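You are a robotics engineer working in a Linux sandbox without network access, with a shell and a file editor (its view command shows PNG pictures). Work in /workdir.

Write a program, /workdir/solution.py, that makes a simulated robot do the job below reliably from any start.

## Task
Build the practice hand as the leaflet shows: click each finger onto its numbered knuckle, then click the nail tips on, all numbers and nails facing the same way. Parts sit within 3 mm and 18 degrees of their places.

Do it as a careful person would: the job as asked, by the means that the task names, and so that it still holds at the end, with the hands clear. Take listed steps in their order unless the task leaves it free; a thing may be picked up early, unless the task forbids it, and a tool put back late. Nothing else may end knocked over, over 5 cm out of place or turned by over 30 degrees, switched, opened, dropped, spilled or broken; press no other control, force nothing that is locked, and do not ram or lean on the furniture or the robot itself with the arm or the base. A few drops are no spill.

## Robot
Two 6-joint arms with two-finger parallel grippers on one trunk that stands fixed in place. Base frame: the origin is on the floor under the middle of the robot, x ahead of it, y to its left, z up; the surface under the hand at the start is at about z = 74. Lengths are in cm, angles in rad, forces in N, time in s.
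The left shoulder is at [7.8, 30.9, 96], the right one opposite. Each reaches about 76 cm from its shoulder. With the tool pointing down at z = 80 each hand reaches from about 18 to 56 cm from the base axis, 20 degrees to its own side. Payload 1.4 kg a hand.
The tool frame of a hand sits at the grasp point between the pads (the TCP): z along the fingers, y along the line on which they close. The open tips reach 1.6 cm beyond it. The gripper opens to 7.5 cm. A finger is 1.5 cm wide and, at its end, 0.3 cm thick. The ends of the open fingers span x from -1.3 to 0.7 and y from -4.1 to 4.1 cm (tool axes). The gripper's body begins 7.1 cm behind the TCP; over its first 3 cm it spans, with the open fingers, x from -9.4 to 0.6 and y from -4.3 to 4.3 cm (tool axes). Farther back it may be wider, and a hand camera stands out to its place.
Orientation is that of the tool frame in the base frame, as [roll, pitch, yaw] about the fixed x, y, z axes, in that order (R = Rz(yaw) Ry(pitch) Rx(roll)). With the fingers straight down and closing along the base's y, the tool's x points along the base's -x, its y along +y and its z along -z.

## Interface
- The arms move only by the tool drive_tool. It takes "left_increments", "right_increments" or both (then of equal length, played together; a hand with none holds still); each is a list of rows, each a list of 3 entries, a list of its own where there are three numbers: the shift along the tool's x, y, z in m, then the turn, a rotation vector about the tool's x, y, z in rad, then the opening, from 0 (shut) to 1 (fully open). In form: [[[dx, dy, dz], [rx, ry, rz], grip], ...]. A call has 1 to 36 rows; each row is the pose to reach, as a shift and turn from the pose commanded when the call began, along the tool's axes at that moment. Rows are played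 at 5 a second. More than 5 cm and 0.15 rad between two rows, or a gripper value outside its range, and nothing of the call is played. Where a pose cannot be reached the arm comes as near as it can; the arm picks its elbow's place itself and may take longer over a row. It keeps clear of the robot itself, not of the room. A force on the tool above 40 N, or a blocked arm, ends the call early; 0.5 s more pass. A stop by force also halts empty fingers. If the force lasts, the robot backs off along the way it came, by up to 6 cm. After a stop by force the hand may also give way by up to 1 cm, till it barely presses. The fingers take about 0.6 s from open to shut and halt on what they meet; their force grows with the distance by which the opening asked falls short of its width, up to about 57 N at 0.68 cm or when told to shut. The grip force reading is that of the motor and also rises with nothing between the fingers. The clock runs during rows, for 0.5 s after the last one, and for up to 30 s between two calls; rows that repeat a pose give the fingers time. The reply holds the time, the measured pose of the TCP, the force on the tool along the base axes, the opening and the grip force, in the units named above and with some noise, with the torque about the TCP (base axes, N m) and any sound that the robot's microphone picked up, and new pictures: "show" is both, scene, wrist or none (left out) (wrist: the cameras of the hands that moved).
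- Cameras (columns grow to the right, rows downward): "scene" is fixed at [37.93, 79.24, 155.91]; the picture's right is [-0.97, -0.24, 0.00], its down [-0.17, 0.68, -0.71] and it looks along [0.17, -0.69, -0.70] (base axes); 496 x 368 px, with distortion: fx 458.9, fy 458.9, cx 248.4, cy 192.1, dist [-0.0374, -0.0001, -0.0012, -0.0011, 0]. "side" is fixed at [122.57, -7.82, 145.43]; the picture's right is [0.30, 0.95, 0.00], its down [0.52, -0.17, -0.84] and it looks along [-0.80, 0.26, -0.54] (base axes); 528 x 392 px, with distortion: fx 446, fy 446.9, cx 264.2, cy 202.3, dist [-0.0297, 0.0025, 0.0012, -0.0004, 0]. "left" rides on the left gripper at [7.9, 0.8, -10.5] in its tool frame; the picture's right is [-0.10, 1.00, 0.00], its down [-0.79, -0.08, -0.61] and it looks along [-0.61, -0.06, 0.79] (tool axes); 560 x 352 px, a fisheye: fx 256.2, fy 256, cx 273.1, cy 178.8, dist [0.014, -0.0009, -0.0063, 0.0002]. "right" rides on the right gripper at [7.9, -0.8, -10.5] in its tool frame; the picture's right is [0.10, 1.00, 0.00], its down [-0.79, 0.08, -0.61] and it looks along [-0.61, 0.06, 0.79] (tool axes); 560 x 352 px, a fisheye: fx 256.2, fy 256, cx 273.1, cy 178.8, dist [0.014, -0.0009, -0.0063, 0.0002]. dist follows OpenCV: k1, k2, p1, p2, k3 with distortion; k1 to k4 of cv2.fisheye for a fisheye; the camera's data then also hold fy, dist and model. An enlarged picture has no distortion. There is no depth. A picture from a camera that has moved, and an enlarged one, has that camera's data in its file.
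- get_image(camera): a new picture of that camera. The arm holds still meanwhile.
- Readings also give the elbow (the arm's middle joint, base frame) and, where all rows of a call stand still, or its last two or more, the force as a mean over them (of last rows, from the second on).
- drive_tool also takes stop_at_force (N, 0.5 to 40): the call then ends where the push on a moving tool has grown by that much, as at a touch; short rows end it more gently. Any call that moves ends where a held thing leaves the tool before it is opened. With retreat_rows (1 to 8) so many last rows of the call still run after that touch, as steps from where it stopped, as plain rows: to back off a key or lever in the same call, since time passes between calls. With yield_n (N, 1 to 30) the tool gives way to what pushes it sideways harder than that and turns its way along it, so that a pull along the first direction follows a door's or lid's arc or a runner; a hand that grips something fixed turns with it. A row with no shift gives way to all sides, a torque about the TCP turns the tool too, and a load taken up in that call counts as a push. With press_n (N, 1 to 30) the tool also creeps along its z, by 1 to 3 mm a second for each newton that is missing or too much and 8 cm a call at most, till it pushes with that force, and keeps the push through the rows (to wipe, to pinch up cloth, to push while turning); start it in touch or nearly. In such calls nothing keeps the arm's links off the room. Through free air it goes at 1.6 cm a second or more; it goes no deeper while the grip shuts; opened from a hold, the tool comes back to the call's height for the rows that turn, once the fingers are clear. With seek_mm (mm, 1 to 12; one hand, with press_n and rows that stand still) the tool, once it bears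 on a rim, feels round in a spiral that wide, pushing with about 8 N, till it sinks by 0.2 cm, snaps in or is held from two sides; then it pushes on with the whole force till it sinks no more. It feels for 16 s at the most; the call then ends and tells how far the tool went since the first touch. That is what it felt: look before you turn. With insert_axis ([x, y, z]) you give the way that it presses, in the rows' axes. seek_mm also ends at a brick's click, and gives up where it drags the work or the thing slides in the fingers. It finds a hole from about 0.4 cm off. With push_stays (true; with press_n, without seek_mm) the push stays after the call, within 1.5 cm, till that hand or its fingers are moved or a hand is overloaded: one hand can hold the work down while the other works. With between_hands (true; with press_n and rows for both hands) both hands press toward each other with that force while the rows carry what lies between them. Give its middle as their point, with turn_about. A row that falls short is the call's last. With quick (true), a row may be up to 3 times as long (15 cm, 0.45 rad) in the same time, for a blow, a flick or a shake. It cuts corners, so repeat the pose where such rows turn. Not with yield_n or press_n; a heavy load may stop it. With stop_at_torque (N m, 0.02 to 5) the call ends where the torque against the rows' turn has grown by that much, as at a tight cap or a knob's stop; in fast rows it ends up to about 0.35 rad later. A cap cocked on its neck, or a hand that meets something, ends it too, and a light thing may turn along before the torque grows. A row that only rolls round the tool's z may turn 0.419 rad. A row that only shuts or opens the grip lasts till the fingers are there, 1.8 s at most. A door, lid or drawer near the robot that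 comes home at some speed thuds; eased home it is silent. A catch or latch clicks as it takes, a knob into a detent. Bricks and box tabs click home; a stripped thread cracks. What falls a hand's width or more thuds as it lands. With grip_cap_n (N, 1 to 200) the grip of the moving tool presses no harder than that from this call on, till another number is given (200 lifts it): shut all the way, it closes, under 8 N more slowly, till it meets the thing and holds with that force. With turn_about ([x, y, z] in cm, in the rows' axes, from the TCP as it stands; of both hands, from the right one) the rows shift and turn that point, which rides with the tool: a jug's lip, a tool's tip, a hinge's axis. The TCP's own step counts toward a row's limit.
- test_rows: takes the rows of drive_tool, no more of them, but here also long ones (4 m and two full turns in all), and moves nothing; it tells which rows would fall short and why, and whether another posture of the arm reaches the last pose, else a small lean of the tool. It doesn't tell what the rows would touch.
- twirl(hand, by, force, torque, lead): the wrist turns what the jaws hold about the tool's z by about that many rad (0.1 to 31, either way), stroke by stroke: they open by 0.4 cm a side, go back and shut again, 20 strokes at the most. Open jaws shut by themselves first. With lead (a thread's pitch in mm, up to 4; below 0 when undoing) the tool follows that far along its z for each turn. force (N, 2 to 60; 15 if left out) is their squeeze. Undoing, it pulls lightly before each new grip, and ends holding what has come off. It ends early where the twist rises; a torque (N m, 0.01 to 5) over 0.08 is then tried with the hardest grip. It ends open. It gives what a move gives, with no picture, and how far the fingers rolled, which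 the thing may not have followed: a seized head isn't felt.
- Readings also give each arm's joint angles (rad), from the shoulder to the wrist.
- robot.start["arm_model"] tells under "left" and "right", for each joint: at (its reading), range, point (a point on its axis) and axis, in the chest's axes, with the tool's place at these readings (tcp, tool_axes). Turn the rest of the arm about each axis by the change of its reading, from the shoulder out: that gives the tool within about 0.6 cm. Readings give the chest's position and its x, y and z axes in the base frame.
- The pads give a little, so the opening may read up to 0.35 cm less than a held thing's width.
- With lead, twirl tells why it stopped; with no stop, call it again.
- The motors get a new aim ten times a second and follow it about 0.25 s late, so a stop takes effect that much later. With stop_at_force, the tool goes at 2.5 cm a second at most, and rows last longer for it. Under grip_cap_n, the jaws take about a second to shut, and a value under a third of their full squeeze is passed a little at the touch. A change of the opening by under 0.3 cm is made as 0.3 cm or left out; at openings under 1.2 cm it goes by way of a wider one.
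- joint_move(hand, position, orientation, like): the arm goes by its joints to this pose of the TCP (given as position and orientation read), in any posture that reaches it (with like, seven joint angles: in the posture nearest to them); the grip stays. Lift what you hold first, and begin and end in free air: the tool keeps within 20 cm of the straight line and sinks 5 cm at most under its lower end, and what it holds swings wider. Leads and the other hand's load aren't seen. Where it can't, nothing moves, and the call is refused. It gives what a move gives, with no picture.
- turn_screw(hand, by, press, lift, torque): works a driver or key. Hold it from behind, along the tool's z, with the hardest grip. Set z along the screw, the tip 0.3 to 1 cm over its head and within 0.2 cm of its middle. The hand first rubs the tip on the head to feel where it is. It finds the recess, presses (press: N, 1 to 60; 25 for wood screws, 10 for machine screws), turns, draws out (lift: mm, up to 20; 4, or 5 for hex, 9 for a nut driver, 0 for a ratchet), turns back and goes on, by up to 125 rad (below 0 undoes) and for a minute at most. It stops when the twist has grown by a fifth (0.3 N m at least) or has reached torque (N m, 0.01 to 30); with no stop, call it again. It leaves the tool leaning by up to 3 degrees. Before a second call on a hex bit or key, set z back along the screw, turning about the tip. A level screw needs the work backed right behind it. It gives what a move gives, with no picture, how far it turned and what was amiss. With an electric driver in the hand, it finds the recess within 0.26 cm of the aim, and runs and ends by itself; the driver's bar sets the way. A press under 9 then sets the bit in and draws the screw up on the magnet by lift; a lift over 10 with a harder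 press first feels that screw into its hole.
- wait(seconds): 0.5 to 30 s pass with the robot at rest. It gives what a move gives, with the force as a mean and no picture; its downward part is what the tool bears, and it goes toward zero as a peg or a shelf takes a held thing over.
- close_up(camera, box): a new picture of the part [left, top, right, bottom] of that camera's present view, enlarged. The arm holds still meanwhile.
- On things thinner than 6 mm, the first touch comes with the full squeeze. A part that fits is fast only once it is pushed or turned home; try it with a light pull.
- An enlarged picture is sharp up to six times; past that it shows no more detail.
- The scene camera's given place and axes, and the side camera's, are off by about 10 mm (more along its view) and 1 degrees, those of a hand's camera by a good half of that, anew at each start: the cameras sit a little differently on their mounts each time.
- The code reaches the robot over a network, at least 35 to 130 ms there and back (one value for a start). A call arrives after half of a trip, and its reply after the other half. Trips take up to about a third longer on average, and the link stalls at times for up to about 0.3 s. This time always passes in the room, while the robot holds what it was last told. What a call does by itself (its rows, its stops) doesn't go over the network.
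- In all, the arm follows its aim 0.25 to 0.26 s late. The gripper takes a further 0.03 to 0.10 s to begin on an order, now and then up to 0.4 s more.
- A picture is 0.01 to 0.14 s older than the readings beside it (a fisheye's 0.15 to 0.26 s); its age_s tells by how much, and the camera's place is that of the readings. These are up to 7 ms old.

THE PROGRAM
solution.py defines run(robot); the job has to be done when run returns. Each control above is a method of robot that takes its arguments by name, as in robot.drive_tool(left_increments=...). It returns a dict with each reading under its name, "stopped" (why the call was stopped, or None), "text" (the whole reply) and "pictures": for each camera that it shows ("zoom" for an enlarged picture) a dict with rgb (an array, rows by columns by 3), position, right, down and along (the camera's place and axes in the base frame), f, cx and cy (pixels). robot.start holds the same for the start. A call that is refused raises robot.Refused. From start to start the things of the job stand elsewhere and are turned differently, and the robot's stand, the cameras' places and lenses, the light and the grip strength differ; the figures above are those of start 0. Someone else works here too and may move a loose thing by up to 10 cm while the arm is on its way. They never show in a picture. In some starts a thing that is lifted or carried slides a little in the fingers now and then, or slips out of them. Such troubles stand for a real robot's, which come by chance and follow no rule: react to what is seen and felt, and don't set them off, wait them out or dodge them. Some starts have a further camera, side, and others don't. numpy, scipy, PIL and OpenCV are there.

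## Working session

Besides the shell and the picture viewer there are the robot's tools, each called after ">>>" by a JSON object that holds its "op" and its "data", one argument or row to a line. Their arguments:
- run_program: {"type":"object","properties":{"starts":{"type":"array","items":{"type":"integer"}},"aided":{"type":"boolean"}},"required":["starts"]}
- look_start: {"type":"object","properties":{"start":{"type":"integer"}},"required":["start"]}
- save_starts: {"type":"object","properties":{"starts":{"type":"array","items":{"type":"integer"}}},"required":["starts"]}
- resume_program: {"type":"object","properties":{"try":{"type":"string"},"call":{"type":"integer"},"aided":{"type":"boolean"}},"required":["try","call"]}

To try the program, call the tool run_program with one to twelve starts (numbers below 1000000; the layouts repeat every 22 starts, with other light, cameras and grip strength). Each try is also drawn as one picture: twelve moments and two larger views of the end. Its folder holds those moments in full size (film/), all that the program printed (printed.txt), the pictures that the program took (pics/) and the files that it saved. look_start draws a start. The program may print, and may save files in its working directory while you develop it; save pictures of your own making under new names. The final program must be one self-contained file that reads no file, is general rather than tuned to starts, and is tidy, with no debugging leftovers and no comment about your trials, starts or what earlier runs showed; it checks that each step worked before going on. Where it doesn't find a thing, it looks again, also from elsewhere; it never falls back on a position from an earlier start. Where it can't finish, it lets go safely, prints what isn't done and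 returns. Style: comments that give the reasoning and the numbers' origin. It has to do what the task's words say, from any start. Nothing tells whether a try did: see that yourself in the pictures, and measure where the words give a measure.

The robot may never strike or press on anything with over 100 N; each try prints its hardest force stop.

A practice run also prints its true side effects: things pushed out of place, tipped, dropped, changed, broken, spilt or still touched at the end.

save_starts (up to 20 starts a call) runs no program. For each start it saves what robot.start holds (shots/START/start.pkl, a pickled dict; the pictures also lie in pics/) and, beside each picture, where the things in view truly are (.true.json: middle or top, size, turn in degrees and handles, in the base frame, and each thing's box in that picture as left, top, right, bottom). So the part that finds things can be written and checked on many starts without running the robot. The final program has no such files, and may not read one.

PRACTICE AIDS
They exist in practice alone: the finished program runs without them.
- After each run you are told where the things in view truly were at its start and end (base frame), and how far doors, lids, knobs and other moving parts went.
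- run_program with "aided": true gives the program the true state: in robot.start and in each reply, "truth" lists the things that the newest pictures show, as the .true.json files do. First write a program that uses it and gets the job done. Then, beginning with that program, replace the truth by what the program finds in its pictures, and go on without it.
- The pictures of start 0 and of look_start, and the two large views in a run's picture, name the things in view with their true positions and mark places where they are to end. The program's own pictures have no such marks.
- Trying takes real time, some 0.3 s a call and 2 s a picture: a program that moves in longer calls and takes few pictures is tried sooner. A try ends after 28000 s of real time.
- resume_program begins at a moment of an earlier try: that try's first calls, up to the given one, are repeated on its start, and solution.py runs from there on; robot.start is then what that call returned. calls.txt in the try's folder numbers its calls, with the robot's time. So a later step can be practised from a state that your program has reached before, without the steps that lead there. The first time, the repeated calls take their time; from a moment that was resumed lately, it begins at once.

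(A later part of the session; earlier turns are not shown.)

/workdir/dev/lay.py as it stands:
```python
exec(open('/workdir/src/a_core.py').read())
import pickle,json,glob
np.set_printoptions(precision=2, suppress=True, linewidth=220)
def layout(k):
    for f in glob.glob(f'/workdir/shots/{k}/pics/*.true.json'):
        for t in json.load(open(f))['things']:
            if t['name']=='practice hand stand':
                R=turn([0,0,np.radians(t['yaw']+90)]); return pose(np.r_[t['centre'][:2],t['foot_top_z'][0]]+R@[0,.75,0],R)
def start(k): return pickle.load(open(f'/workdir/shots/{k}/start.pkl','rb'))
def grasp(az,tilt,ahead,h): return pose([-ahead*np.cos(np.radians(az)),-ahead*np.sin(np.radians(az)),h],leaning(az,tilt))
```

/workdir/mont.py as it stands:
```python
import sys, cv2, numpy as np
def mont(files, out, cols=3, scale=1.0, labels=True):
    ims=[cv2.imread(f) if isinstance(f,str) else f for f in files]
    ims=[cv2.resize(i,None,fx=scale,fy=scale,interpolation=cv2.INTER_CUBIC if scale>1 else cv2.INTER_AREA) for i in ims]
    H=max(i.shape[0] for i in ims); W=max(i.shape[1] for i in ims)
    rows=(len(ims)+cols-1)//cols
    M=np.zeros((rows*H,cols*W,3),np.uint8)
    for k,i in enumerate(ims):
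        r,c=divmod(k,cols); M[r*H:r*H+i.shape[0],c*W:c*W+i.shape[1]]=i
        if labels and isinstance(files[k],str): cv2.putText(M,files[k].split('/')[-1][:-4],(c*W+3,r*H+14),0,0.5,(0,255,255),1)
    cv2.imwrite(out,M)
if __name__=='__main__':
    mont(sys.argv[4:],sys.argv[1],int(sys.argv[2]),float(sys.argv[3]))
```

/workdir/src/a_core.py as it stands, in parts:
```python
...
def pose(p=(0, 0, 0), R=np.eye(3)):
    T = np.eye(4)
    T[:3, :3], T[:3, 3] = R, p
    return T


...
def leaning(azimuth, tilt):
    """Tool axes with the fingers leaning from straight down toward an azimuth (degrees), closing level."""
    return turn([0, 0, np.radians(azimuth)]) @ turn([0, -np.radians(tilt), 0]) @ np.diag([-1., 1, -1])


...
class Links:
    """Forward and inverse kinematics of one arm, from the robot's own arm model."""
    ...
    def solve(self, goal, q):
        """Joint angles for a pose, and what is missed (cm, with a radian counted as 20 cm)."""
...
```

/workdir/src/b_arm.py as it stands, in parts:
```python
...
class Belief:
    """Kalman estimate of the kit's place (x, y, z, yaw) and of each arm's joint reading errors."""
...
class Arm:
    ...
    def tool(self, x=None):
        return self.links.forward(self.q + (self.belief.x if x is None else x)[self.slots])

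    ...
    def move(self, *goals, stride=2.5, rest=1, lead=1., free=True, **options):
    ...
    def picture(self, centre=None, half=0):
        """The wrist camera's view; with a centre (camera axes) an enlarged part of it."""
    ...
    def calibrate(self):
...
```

```bash
cd /workdir && python3 - <<'E'
exec(open('/workdir/dev/lay.py').read())
s=start(0); K={h:Links(s['arm_model'][h],s['chest position']) for h in('left','right')}
for h,p,az,t in [('left',(36,15,103),0,15),('left',(38,15,103),0,15),('left',(38,15,104),0,20),('left',(36,38,103),0,15),('left',(34,-2,103),-25,20),('left',(24,45,102),0,0),('left',(26,48,103),0,10),('right',(26,-48,103),0,10)]:
    q,e=K[h].solve(pose(p,leaning(az,t)),K[h].home); print(h,p,az,t,q,round(e,3))
E
cat > src/e7.py <<'E'
def run(robot):
    B = Belief(); L = Arm(robot, 'left', B); R = Arm(robot, 'right', B); L.calibrate()
    R.move(pose((26, -48, 103), leaning(0, 10)))
    out = []
    for p, az, t in [((37, 15, 103), 0, 17)]:
        L.move(pose(p, leaning(az, t)), rest=2); pic = L.picture(); out.append((pic.shot, L.tool() @ L.mount, L.mount))
        cv2.imwrite('o.png', pic.rgb[:, :, ::-1])
    pickle.dump(out, open('over.pkl', 'wb'))
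E
cat src/a_core.py src/b_arm.py src/x_dbg.py src/e7.py > solution.py
```

```text
left (36, 15, 103) 0 15 [0.46 0.2  1.4  1.32 1.69 0.45] 0.0
left (38, 15, 103) 0 15 [0.44 0.27 1.3  1.33 1.68 0.43] 0.0
left (38, 15, 104) 0 20 [0.46 0.2  1.36 1.27 1.72 0.43] 0.0
left (36, 38, 103) 0 15 [-0.26  0.09  1.52  1.28  1.5  -0.25] 0.0
left (34, -2, 103) -25 20 [0.87 0.51 0.97 1.34 1.71 0.41] 0.0
left (24, 45, 102) 0 0 [-0.59 -0.    1.67  1.47  1.57 -0.59] 0.0
left (26, 48, 103) 0 10 [-0.7   0.01  1.6   1.4   1.46 -0.69] 0.0
right (26, -48, 103) 0 10 [-0.7   0.01  1.6   1.4   1.46 -0.69] 0.0
```

>>> {"op": "run_program", "data": {
  "starts": [0,1,2,4,5,7,8,12,15,17,19,21]
}}

```text
start 0: the program ran to its end; ended at 6 s after 3 calls; force stops 0; side effects: none; picture: runs/012_start0/film.png
truly, at the start (base frame, cm): practice hand stand middle [51.9, 6.1, 82.5], turned -89.0 degrees; practice thumb middle [45.2, 25.7, 78.4], turned -89.0 degrees; red nail tip middle [51.7, -16.7, 78.0], turned -89.0 degrees; practice index finger middle [45.3, 18.7, 79.1], turned -89.0 degrees; blue nail tip middle [45.8, -6.3, 78.0], turned -89.0 degrees; practice middle finger middle [50.7, 29.3, 79.6], turned -89.0 degrees; yellow nail tip middle [46.1, -20.3, 78.0], turned -89.0 degrees; practice ring finger middle [45.0, 32.7, 79.3], turned -89.0 degrees; green nail tip middle [46.0, -13.3, 78.0], turned -89.0 degrees; practice little finger middle [50.8, 22.3, 78.6], turned -89.0 degrees; purple nail tip middle [51.5, -9.7, 78.0], turned -89.0 degrees; scrap tray middle [48.5, -32.5, 75.2], turned -90.0 degrees; nail peg block middle [48.8, -13.2, 75.8], turned -89.0 degrees; finger peg block middle [48.0, 25.8, 76.0], turned -89.0 degrees
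truly, at the end (base frame, cm): practice hand stand middle [51.9, 6.1, 82.5], turned -89.0 degrees; practice thumb middle [45.2, 25.7, 78.4], turned -89.0 degrees; red nail tip middle [51.7, -16.7, 78.0], turned -89.0 degrees; practice index finger middle [45.3, 18.7, 79.1], turned -89.0 degrees; blue nail tip middle [45.8, -6.3, 78.0], turned -89.0 degrees; practice middle finger middle [50.7, 29.3, 79.6], turned -89.0 degrees; yellow nail tip middle [46.1, -20.3, 78.0], turned -89.0 degrees; practice ring finger middle [45.0, 32.7, 79.3], turned -89.0 degrees; green nail tip middle [46.0, -13.3, 78.0], turned -89.0 degrees; practice little finger middle [50.8, 22.3, 78.6], turned -89.0 degrees; purple nail tip middle [51.5, -9.7, 78.0], turned -89.0 degrees; finger peg block middle [48.0, 25.8, 76.0], turned -89.0 degrees; practice hand board middle [56.9, 7.0, 74.4], turned -89.0 degrees; scrap tray middle [48.5, -32.5, 75.2], turned -90.0 degrees; nail peg block middle [48.8, -13.2, 75.8], turned -89.0 degrees

start 1: the program ran to its end; ended at 8 s after 3 calls; force stops 0; side effects: none; picture: runs/012_start1/film.png
truly, at the start (base frame, cm): practice hand stand middle [52.7, 16.6, 82.5], turned -90.0 degrees; practice thumb middle [46.5, 36.4, 78.4], turned -90.0 degrees; red nail tip middle [51.8, -6.1, 78.0], turned -90.0 degrees; practice index finger middle [46.5, 29.4, 79.1], turned -90.0 degrees; blue nail tip middle [46.3, 4.4, 78.0], turned -90.0 degrees; practice middle finger middle [52.1, 39.9, 79.6], turned -90.0 degrees; yellow nail tip middle [46.2, -9.6, 78.0], turned -90.0 degrees; practice ring finger middle [46.6, 43.4, 79.3], turned -90.0 degrees; green nail tip middle [46.2, -2.6, 78.0], turned -90.0 degrees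; practice little finger middle [52.1, 32.9, 78.6], turned -90.0 degrees; purple nail tip middle [51.9, 0.9, 78.0], turned -90.0 degrees; nail peg block middle [49.1, -2.6, 75.8], turned -90.0 degrees; finger peg block middle [49.3, 36.4, 76.0], turned -90.0 degrees; scrap tray middle [48.5, -22.5, 75.2], turned -90.0 degrees
truly, at the end (base frame, cm): practice hand stand middle [52.7, 16.6, 82.5], turned -90.0 degrees; practice thumb middle [46.5, 36.4, 78.4], turned -90.0 degrees; red nail tip middle [51.8, -6.1, 78.0], turned -90.0 degrees; practice index finger middle [46.5, 29.4, 79.1], turned -90.0 degrees; blue nail tip middle [46.3, 4.4, 78.0], turned -90.0 degrees; practice middle finger middle [52.1, 39.9, 79.6], turned -90.0 degrees; yellow nail tip middle [46.2, -9.6, 78.0], turned -90.0 degrees; practice ring finger middle [46.6, 43.4, 79.3], turned -90.0 degrees; green nail tip middle [46.2, -2.6, 78.0], turned -90.0 degrees; practice little finger middle [52.1, 32.9, 78.6], turned -90.0 degrees; purple nail tip middle [51.9, 0.9, 78.0], turned -90.0 degrees; nail peg block middle [49.1, -2.6, 75.8], turned -90.0 degrees; practice hand board middle [57.7, 17.4, 74.4], turned -90.0 degrees; finger peg block middle [49.3, 36.4, 76.0], turned -90.0 degrees; scrap tray middle [48.5, -22.5, 75.2], turned -90.0 degrees

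start 2: the program ran to its end; ended at 8 s after 3 calls; force stops 0; side effects: none; picture: runs/012_start2/film.png
truly, at the start (base frame, cm): practice hand stand middle [51.1, 10.6, 82.5], turned -92.0 degrees; practice thumb middle [45.4, 30.6, 78.4], turned -92.0 degrees; red nail tip middle [49.6, -12.1, 78.0], turned -92.0 degrees; practice index finger middle [45.2, 23.6, 79.1], turned -92.0 degrees; blue nail tip middle [44.3, -1.4, 78.0], turned -92.0 degrees; practice middle finger middle [51.1, 33.9, 79.6], turned -92.0 degrees; yellow nail tip middle [43.8, -15.4, 78.0], turned -92.0 degrees; practice ring finger middle [45.7, 37.6, 79.3], turned -92.0 degrees; green nail tip middle [44.1, -8.4, 78.0], turned -92.0 degrees; practice little finger middle [50.9, 26.9, 78.6], turned -92.0 degrees; purple nail tip middle [49.8, -5.1, 78.0], turned -92.0 degrees; nail peg block middle [46.9, -8.5, 75.8], turned -92.0 degrees; finger peg block middle [48.2, 30.5, 76.0], turned -92.0 degrees; scrap tray middle [48.5, -32.5, 75.2], turned -90.0 degrees; practice hand board middle [56.1, 11.2, 74.4], turned -92.0 degrees
truly, at the end (base frame, cm): practice hand stand middle [51.1, 10.6, 82.5], turned -92.0 degrees; practice thumb middle [45.4, 30.6, 78.4], turned -92.0 degrees; red nail tip middle [49.6, -12.1, 78.0], turned -92.0 degrees; practice index finger middle [45.2, 23.6, 79.1], turned -92.0 degrees; blue nail tip middle [44.3, -1.4, 78.0], turned -92.0 degrees; practice middle finger middle [51.1, 33.9, 79.6], turned -92.0 degrees; yellow nail tip middle [43.8, -15.4, 78.0], turned -92.0 degrees; practice ring finger middle [45.7, 37.6, 79.3], turned -92.0 degrees; green nail tip middle [44.1, -8.4, 78.0], turned -92.0 degrees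; practice little finger middle [50.9, 26.9, 78.6], turned -92.0 degrees; purple nail tip middle [49.8, -5.1, 78.0], turned -92.0 degrees; finger peg block middle [48.2, 30.5, 76.0], turned -92.0 degrees; practice hand board middle [56.1, 11.2, 74.4], turned -92.0 degrees; nail peg block middle [46.9, -8.5, 75.8], turned -92.0 degrees; scrap tray middle [48.5, -32.5, 75.2], turned -90.0 degrees

start 4: the program ran to its end; ended at 5 s after 3 calls; force stops 0; side effects: none; picture: runs/012_start4/film.png
truly, at the start (base frame, cm): practice hand stand middle [51.3, 16.9, 82.5], turned -92.0 degrees; practice thumb middle [45.6, 36.8, 78.4], turned -92.0 degrees; red nail tip middle [49.9, -5.8, 78.0], turned -92.0 degrees; practice index finger middle [45.4, 29.8, 79.1], turned -92.0 degrees; blue nail tip middle [44.6, 4.8, 78.0], turned -92.0 degrees; practice middle finger middle [51.4, 40.1, 79.6], turned -92.0 degrees; yellow nail tip middle [44.2, -9.2, 78.0], turned -92.0 degrees; practice ring finger middle [45.9, 43.8, 79.3], turned -92.0 degrees; green nail tip middle [44.4, -2.2, 78.0], turned -92.0 degrees; practice little finger middle [51.1, 33.1, 78.6], turned -92.0 degrees; purple nail tip middle [50.1, 1.2, 78.0], turned -92.0 degrees; finger peg block middle [48.4, 36.7, 76.0], turned -92.0 degrees; scrap tray middle [48.5, -22.5, 75.2], turned -90.0 degrees
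truly, at the end (base frame, cm): practice hand stand middle [51.3, 16.9, 82.5], turned -92.0 degrees; practice thumb middle [45.6, 36.8, 78.4], turned -92.0 degrees; red nail tip middle [49.9, -5.8, 78.0], turned -92.0 degrees; practice index finger middle [45.4, 29.8, 79.1], turned -92.0 degrees; blue nail tip middle [44.6, 4.8, 78.0], turned -92.0 degrees; practice middle finger middle [51.4, 40.1, 79.6], turned -92.0 degrees; yellow nail tip middle [44.2, -9.2, 78.0], turned -92.0 degrees; practice ring finger middle [45.9, 43.8, 79.3], turned -92.0 degrees; green nail tip middle [44.4, -2.2, 78.0], turned -92.0 degrees; practice little finger middle [51.1, 33.1, 78.6], turned -92.0 degrees; purple nail tip middle [50.1, 1.2, 78.0], turned -92.0 degrees; nail peg block middle [47.2, -2.3, 75.8], turned -92.0 degrees; practice hand board middle [56.3, 17.5, 74.4], turned -92.0 degrees; finger peg block middle [48.4, 36.7, 76.0], turned -92.0 degrees; scrap tray middle [48.5, -22.5, 75.2], turned -90.0 degrees

start 5: the program ran to its end; ended at 9 s after 3 calls; force stops 0; side effects: none; picture: runs/012_start5/film.png
truly, at the start (base frame, cm): practice hand stand middle [56.1, 27.3, 82.5], turned -93.0 degrees; practice thumb middle [50.8, 47.3, 78.4], turned -93.0 degrees; red nail tip middle [54.3, 4.6, 78.0], turned -93.0 degrees; practice index finger middle [50.4, 40.3, 79.1], turned -93.0 degrees; blue nail tip middle [49.2, 15.3, 78.0], turned -93.0 degrees; practice middle finger middle [56.5, 50.5, 79.6], turned -93.0 degrees; yellow nail tip middle [48.5, 1.3, 78.0], turned -93.0 degrees; practice ring finger middle [51.1, 54.3, 79.3], turned -93.0 degrees; green nail tip middle [48.9, 8.3, 78.0], turned -93.0 degrees; practice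 little finger middle [56.2, 43.5, 78.6], turned -93.0 degrees; purple nail tip middle [54.6, 11.6, 78.0], turned -93.0 degrees; nail peg block middle [51.7, 8.2, 75.8], turned -93.0 degrees; scrap tray middle [53.5, -17.5, 75.2], turned -90.0 degrees; finger peg block middle [53.5, 47.1, 76.0], turned -93.0 degrees
truly, at the end (base frame, cm): practice hand stand middle [56.1, 27.3, 82.5], turned -93.0 degrees; practice thumb middle [50.8, 47.3, 78.4], turned -93.0 degrees; red nail tip middle [54.3, 4.6, 78.0], turned -93.0 degrees; practice index finger middle [50.4, 40.3, 79.1], turned -93.0 degrees; blue nail tip middle [49.2, 15.3, 78.0], turned -93.0 degrees; practice middle finger middle [56.5, 50.5, 79.6], turned -93.0 degrees; yellow nail tip middle [48.5, 1.3, 78.0], turned -93.0 degrees; practice ring finger middle [51.1, 54.3, 79.3], turned -93.0 degrees; green nail tip middle [48.9, 8.3, 78.0], turned -93.0 degrees; practice little finger middle [56.2, 43.5, 78.6], turned -93.0 degrees; purple nail tip middle [54.6, 11.6, 78.0], turned -93.0 degrees; nail peg block middle [51.7, 8.2, 75.8], turned -93.0 degrees; practice hand board middle [61.1, 27.8, 74.4], turned -93.0 degrees

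start 7: the program ran to its end; ended at 9 s after 3 calls; force stops 0; side effects: none; picture: runs/012_start7/film.png
truly, at the start (base frame, cm): practice hand stand middle [51.7, 22.0, 82.5], turned -88.0 degrees; practice thumb middle [44.8, 41.5, 78.4], turned -88.0 degrees; red nail tip middle [51.6, -0.8, 78.0], turned -88.0 degrees; practice index finger middle [45.0, 34.5, 79.1], turned -88.0 degrees; blue nail tip middle [45.7, 9.6, 78.0], turned -88.0 degrees; practice middle finger middle [50.3, 45.2, 79.6], turned -88.0 degrees; yellow nail tip middle [46.1, -4.4, 78.0], turned -88.0 degrees; practice ring finger middle [44.6, 48.5, 79.3], turned -88.0 degrees; green nail tip middle [45.9, 2.6, 78.0], turned -88.0 degrees; practice little finger middle [50.5, 38.2, 78.6], turned -88.0 degrees; purple nail tip middle [51.4, 6.2, 78.0], turned -88.0 degrees; nail peg block middle [48.7, 2.6, 75.8], turned -88.0 degrees; scrap tray middle [48.5, -17.5, 75.2], turned -90.0 degrees; finger peg block middle [47.6, 41.6, 76.0], turned -88.0 degrees
truly, at the end (base frame, cm): practice hand stand middle [51.7, 22.0, 82.5], turned -88.0 degrees; practice thumb middle [44.8, 41.5, 78.4], turned -88.0 degrees; red nail tip middle [51.6, -0.8, 78.0], turned -88.0 degrees; practice index finger middle [45.0, 34.5, 79.1], turned -88.0 degrees; blue nail tip middle [45.7, 9.6, 78.0], turned -88.0 degrees; practice middle finger middle [50.3, 45.2, 79.6], turned -88.0 degrees; yellow nail tip middle [46.1, -4.4, 78.0], turned -88.0 degrees; practice ring finger middle [44.6, 48.5, 79.3], turned -88.0 degrees; green nail tip middle [45.9, 2.6, 78.0], turned -88.0 degrees; practice little finger middle [50.5, 38.2, 78.6], turned -88.0 degrees;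 purple nail tip middle [51.4, 6.2, 78.0], turned -88.0 degrees; nail peg block middle [48.7, 2.6, 75.8], turned -88.0 degrees; practice hand board middle [56.7, 22.9, 74.4], turned -88.0 degrees; finger peg block middle [47.6, 41.6, 76.0], turned -88.0 degrees; scrap tray middle [48.5, -17.5, 75.2], turned -90.0 degrees

start 8: the program ran to its end; ended at 7 s after 3 calls; force stops 0; side effects: none; picture: runs/012_start8/film.png
truly, at the start (base frame, cm): practice hand stand middle [52.0, 2.7, 82.5], turned -88.0 degrees; practice thumb middle [45.1, 22.2, 78.4], turned -88.0 degrees; red nail tip middle [52.0, -20.1, 78.0], turned -88.0 degrees; practice index finger middle [45.3, 15.3, 79.1], turned -88.0 degrees; blue nail tip middle [46.1, -9.7, 78.0], turned -88.0 degrees; practice middle finger middle [50.6, 25.9, 79.6], turned -88.0 degrees; yellow nail tip middle [46.5, -23.7, 78.0], turned -88.0 degrees; practice ring finger middle [44.9, 29.2, 79.3], turned -88.0 degrees; green nail tip middle [46.3, -16.7, 78.0], turned -88.0 degrees; practice little finger middle [50.8, 18.9, 78.6], turned -88.0 degrees; purple nail tip middle [51.8, -13.1, 78.0], turned -88.0 degrees; nail peg block middle [49.1, -16.6, 75.8], turned -88.0 degrees; finger peg block middle [47.9, 22.3, 76.0], turned -88.0 degrees; scrap tray middle [48.5, -37.5, 75.2], turned -90.0 degrees; practice hand board middle [57.0, 3.6, 74.4], turned -88.0 degrees
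truly, at the end (base frame, cm): practice hand stand middle [52.0, 2.7, 82.5], turned -88.0 degrees; practice thumb middle [45.1, 22.2, 78.4], turned -88.0 degrees; red nail tip middle [52.0, -20.1, 78.0], turned -88.0 degrees; practice index finger middle [45.3, 15.3, 79.1], turned -88.0 degrees; blue nail tip middle [46.1, -9.7, 78.0], turned -88.0 degrees; practice middle finger middle [50.6, 25.9, 79.6], turned -88.0 degrees; yellow nail tip middle [46.5, -23.7, 78.0], turned -88.0 degrees; practice ring finger middle [44.9, 29.2, 79.3], turned -88.0 degrees; green nail tip middle [46.3, -16.7, 78.0], turned -88.0 degrees; practice little finger middle [50.8, 18.9, 78.6], turned -88.0 degrees; purple nail tip middle [51.8, -13.1, 78.0], turned -88.0 degrees; finger peg block middle [47.9, 22.3, 76.0], turned -88.0 degrees; practice hand board middle [57.0, 3.6, 74.4], turned -88.0 degrees; scrap tray middle [48.5, -37.5, 75.2], turned -90.0 degrees; nail peg block middle [49.1, -16.6, 75.8], turned -88.0 degrees

start 12: the program ran to its end; ended at 7 s after 3 calls; force stops 0; side effects: none; picture: runs/012_start12/film.png
truly, at the start (base frame, cm): practice hand stand middle [47.3, 8.2, 82.5], turned -89.0 degrees; practice thumb middle [40.8, 27.9, 78.4], turned -89.0 degrees; red nail tip middle [46.7, -14.6, 78.0], turned -89.0 degrees; practice index finger middle [40.9, 20.9, 79.1], turned -89.0 degrees; blue nail tip middle [41.0, -4.1, 78.0], turned -89.0 degrees; practice middle finger middle [46.4, 31.4, 79.6], turned -89.0 degrees; yellow nail tip middle [41.1, -18.1, 78.0], turned -89.0 degrees; practice ring finger middle [40.7, 34.9, 79.3], turned -89.0 degrees; green nail tip middle [41.1, -11.1, 78.0], turned -89.0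 degrees; practice little finger middle [46.4, 24.4, 78.6], turned -89.0 degrees; purple nail tip middle [46.7, -7.6, 78.0], turned -89.0 degrees; nail peg block middle [43.9, -11.1, 75.8], turned -89.0 degrees; finger peg block middle [43.6, 27.9, 76.0], turned -89.0 degrees; scrap tray middle [43.5, -32.5, 75.2], turned -90.0 degrees; practice hand board middle [52.3, 9.0, 74.4], turned -89.0 degrees
truly, at the end (base frame, cm): practice hand stand middle [47.3, 8.2, 82.5], turned -89.0 degrees; practice thumb middle [40.8, 27.9, 78.4], turned -89.0 degrees; red nail tip middle [46.7, -14.6, 78.0], turned -89.0 degrees; practice index finger middle [40.9, 20.9, 79.1], turned -89.0 degrees; blue nail tip middle [41.0, -4.1, 78.0], turned -89.0 degrees; practice middle finger middle [46.4, 31.4, 79.6], turned -89.0 degrees; yellow nail tip middle [41.1, -18.1, 78.0], turned -89.0 degrees; practice ring finger middle [40.7, 34.9, 79.3], turned -89.0 degrees; green nail tip middle [41.1, -11.1, 78.0], turned -89.0 degrees; practice little finger middle [46.4, 24.4, 78.6], turned -89.0 degrees; purple nail tip middle [46.7, -7.6, 78.0], turned -89.0 degrees; finger peg block middle [43.6, 27.9, 76.0], turned -89.0 degrees; practice hand board middle [52.3, 9.0, 74.4], turned -89.0 degrees; scrap tray middle [43.5, -32.5, 75.2], turned -90.0 degrees; nail peg block middle [43.9, -11.1, 75.8], turned -89.0 degrees

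start 15: the program ran to its end; ended at 7 s after 3 calls; force stops 0; side effects: none; picture: runs/012_start15/film.png
truly, at the start (base frame, cm): practice hand stand middle [46.4, 11.2, 82.5], turned -91.0 degrees; practice thumb middle [40.4, 31.0, 78.4], turned -91.0 degrees; red nail tip middle [45.3, -11.6, 78.0], turned -91.0 degrees; practice index finger middle [40.3, 24.0, 79.1], turned -91.0 degrees; blue nail tip middle [39.9, -1.0, 78.0], turned -91.0 degrees; practice middle finger middle [46.0, 34.4, 79.6], turned -91.0 degrees; yellow nail tip middle [39.7, -15.0, 78.0], turned -91.0 degrees; practice ring finger middle [40.5, 38.0, 79.3], turned -91.0 degrees; green nail tip middle [39.8, -8.0, 78.0], turned -91.0 degrees; practice little finger middle [45.9, 27.4, 78.6], turned -91.0 degrees; purple nail tip middle [45.4, -4.6, 78.0], turned -91.0 degrees; nail peg block middle [42.6, -8.1, 75.8], turned -91.0 degrees; finger peg block middle [43.2, 30.9, 76.0], turned -91.0 degrees; scrap tray middle [43.5, -32.5, 75.2], turned -90.0 degrees; practice hand board middle [51.4, 11.8, 74.4], turned -91.0 degrees
truly, at the end (base frame, cm): practice hand stand middle [46.4, 11.2, 82.5], turned -91.0 degrees; practice thumb middle [40.4, 31.0, 78.4], turned -91.0 degrees; red nail tip middle [45.3, -11.6, 78.0], turned -91.0 degrees; practice index finger middle [40.3, 24.0, 79.1], turned -91.0 degrees; blue nail tip middle [39.9, -1.0, 78.0], turned -91.0 degrees; practice middle finger middle [46.0, 34.4, 79.6], turned -91.0 degrees; yellow nail tip middle [39.7, -15.0, 78.0], turned -91.0 degrees; practice ring finger middle [40.5, 38.0, 79.3], turned -91.0 degrees; green nail tip middle [39.8, -8.0, 78.0], turned -91.0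 degrees; practice little finger middle [45.9, 27.4, 78.6], turned -91.0 degrees; purple nail tip middle [45.4, -4.6, 78.0], turned -91.0 degrees; practice hand board middle [51.4, 11.8, 74.4], turned -91.0 degrees; finger peg block middle [43.2, 30.9, 76.0], turned -91.0 degrees; nail peg block middle [42.6, -8.1, 75.8], turned -91.0 degrees; scrap tray middle [43.5, -32.5, 75.2], turned -90.0 degrees

start 17: the program ran to its end; ended at 7 s after 3 calls; force stops 0; side effects: none; picture: runs/012_start17/film.png
truly, at the start (base frame, cm): practice hand stand middle [51.3, 3.5, 82.5], turned -90.0 degrees; practice thumb middle [45.0, 23.3, 78.4], turned -90.0 degrees; red nail tip middle [50.4, -19.2, 78.0], turned -90.0 degrees; practice index finger middle [45.0, 16.3, 79.1], turned -90.0 degrees; blue nail tip middle [44.9, -8.7, 78.0], turned -90.0 degrees; practice middle finger middle [50.6, 26.8, 79.6], turned -90.0 degrees; yellow nail tip middle [44.8, -22.7, 78.0], turned -90.0 degrees; practice ring finger middle [45.1, 30.3, 79.3], turned -90.0 degrees; green nail tip middle [44.8, -15.7, 78.0], turned -90.0 degrees; practice little finger middle [50.6, 19.8, 78.6], turned -90.0 degrees; purple nail tip middle [50.5, -12.2, 78.0], turned -90.0 degrees; nail peg block middle [47.7, -15.7, 75.8], turned -90.0 degrees; finger peg block middle [47.8, 23.3, 76.0], turned -90.0 degrees; scrap tray middle [48.5, -37.5, 75.2], turned -90.0 degrees; practice hand board middle [56.3, 4.3, 74.4], turned -90.0 degrees
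truly, at the end (base frame, cm): practice hand stand middle [51.3, 3.5, 82.5], turned -90.0 degrees; practice thumb middle [45.0, 23.3, 78.4], turned -90.0 degrees; red nail tip middle [50.4, -19.2, 78.0], turned -90.0 degrees; practice index finger middle [45.0, 16.3, 79.1], turned -90.0 degrees; blue nail tip middle [44.9, -8.7, 78.0], turned -90.0 degrees; practice middle finger middle [50.6, 26.8, 79.6], turned -90.0 degrees; yellow nail tip middle [44.8, -22.7, 78.0], turned -90.0 degrees; practice ring finger middle [45.1, 30.3, 79.3], turned -90.0 degrees; green nail tip middle [44.8, -15.7, 78.0], turned -90.0 degrees; practice little finger middle [50.6, 19.8, 78.6], turned -90.0 degrees; purple nail tip middle [50.5, -12.2, 78.0], turned -90.0 degrees; finger peg block middle [47.8, 23.3, 76.0], turned -90.0 degrees; practice hand board middle [56.3, 4.3, 74.4], turned -90.0 degrees; scrap tray middle [48.5, -37.5, 75.2], turned -90.0 degrees; nail peg block middle [47.7, -15.7, 75.8], turned -90.0 degrees

start 19: the program ran to its end; ended at 8 s after 3 calls; force stops 0; side effects: none; picture: runs/012_start19/film.png
truly, at the start (base frame, cm): practice hand stand middle [47.0, 13.3, 82.5], turned -92.0 degrees; practice thumb middle [41.3, 33.2, 78.4], turned -92.0 degrees; red nail tip middle [45.6, -9.4, 78.0], turned -92.0 degrees; practice index finger middle [41.1, 26.2, 79.1], turned -92.0 degrees; blue nail tip middle [40.3, 1.3, 78.0], turned -92.0 degrees; practice middle finger middle [47.0, 36.6, 79.6], turned -92.0 degrees; yellow nail tip middle [39.9, -12.7, 78.0], turned -92.0 degrees; practice ring finger middle [41.5, 40.2, 79.3], turned -92.0 degrees; green nail tip middle [40.1, -5.7, 78.0], turned -92.0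 degrees; practice little finger middle [46.8, 29.6, 78.6], turned -92.0 degrees; purple nail tip middle [45.8, -2.4, 78.0], turned -92.0 degrees; nail peg block middle [43.0, -5.8, 75.8], turned -92.0 degrees; scrap tray middle [43.5, -27.5, 75.2], turned -90.0 degrees; finger peg block middle [44.1, 33.2, 76.0], turned -92.0 degrees; practice hand board middle [52.1, 13.9, 74.4], turned -92.0 degrees
truly, at the end (base frame, cm): practice hand stand middle [47.0, 13.3, 82.5], turned -92.0 degrees; practice thumb middle [41.3, 33.2, 78.4], turned -92.0 degrees; red nail tip middle [45.6, -9.4, 78.0], turned -92.0 degrees; practice index finger middle [41.1, 26.2, 79.1], turned -92.0 degrees; blue nail tip middle [40.3, 1.3, 78.0], turned -92.0 degrees; practice middle finger middle [47.0, 36.6, 79.6], turned -92.0 degrees; yellow nail tip middle [39.9, -12.7, 78.0], turned -92.0 degrees; practice ring finger middle [41.5, 40.2, 79.3], turned -92.0 degrees; green nail tip middle [40.1, -5.7, 78.0], turned -92.0 degrees; practice little finger middle [46.8, 29.6, 78.6], turned -92.0 degrees; purple nail tip middle [45.8, -2.4, 78.0], turned -92.0 degrees; practice hand board middle [52.1, 13.9, 74.4], turned -92.0 degrees; finger peg block middle [44.1, 33.2, 76.0], turned -92.0 degrees; nail peg block middle [43.0, -5.8, 75.8], turned -92.0 degrees; scrap tray middle [43.5, -27.5, 75.2], turned -90.0 degrees

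start 21: the program ran to its end; ended at 7 s after 3 calls; force stops 0; side effects: none; picture: runs/012_start21/film.png
truly, at the start (base frame, cm): practice hand stand middle [47.2, 11.4, 82.5], turned -89.0 degrees; practice thumb middle [40.5, 31.0, 78.4], turned -89.0 degrees; red nail tip middle [47.0, -11.4, 78.0], turned -89.0 degrees; practice index finger middle [40.7, 24.0, 79.1], turned -89.0 degrees; blue nail tip middle [41.1, -1.0, 78.0], turned -89.0 degrees; practice middle finger middle [46.0, 34.6, 79.6], turned -89.0 degrees; yellow nail tip middle [41.4, -15.0, 78.0], turned -89.0 degrees; practice ring finger middle [40.4, 38.0, 79.3], turned -89.0 degrees; green nail tip middle [41.3, -8.0, 78.0], turned -89.0 degrees; practice little finger middle [46.2, 27.6, 78.6], turned -89.0 degrees; purple nail tip middle [46.8, -4.4, 78.0], turned -89.0 degrees; nail peg block middle [44.1, -7.9, 75.8], turned -89.0 degrees; scrap tray middle [43.5, -27.5, 75.2], turned -90.0 degrees; finger peg block middle [43.3, 31.1, 76.0], turned -89.0 degrees; practice hand board middle [52.2, 12.3, 74.4], turned -89.0 degrees
truly, at the end (base frame, cm): practice hand stand middle [47.2, 11.4, 82.5], turned -89.0 degrees; practice thumb middle [40.5, 31.0, 78.4], turned -89.0 degrees; red nail tip middle [47.0, -11.4, 78.0], turned -89.0 degrees; practice index finger middle [40.7, 24.0, 79.1], turned -89.0 degrees; blue nail tip middle [41.1, -1.0, 78.0], turned -89.0 degrees; practice middle finger middle [46.0, 34.6, 79.6], turned -89.0 degrees; yellow nail tip middle [41.4, -15.0, 78.0], turned -89.0 degrees; practice ring finger middle [40.4, 38.0, 79.3], turned -89.0 degrees; green nail tip middle [41.3, -8.0, 78.0], turned -89.0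 degrees; practice little finger middle [46.2, 27.6, 78.6], turned -89.0 degrees; purple nail tip middle [46.8, -4.4, 78.0], turned -89.0 degrees; practice hand board middle [52.2, 12.3, 74.4], turned -89.0 degrees; finger peg block middle [43.3, 31.1, 76.0], turned -89.0 degrees; nail peg block middle [44.1, -7.9, 75.8], turned -89.0 degrees; scrap tray middle [43.5, -27.5, 75.2], turned -90.0 degrees
```

```bash
cd /workdir && python3 mont.py pics/a.png 3 1 runs/012_*/o.png
```

```text
(no output)
```

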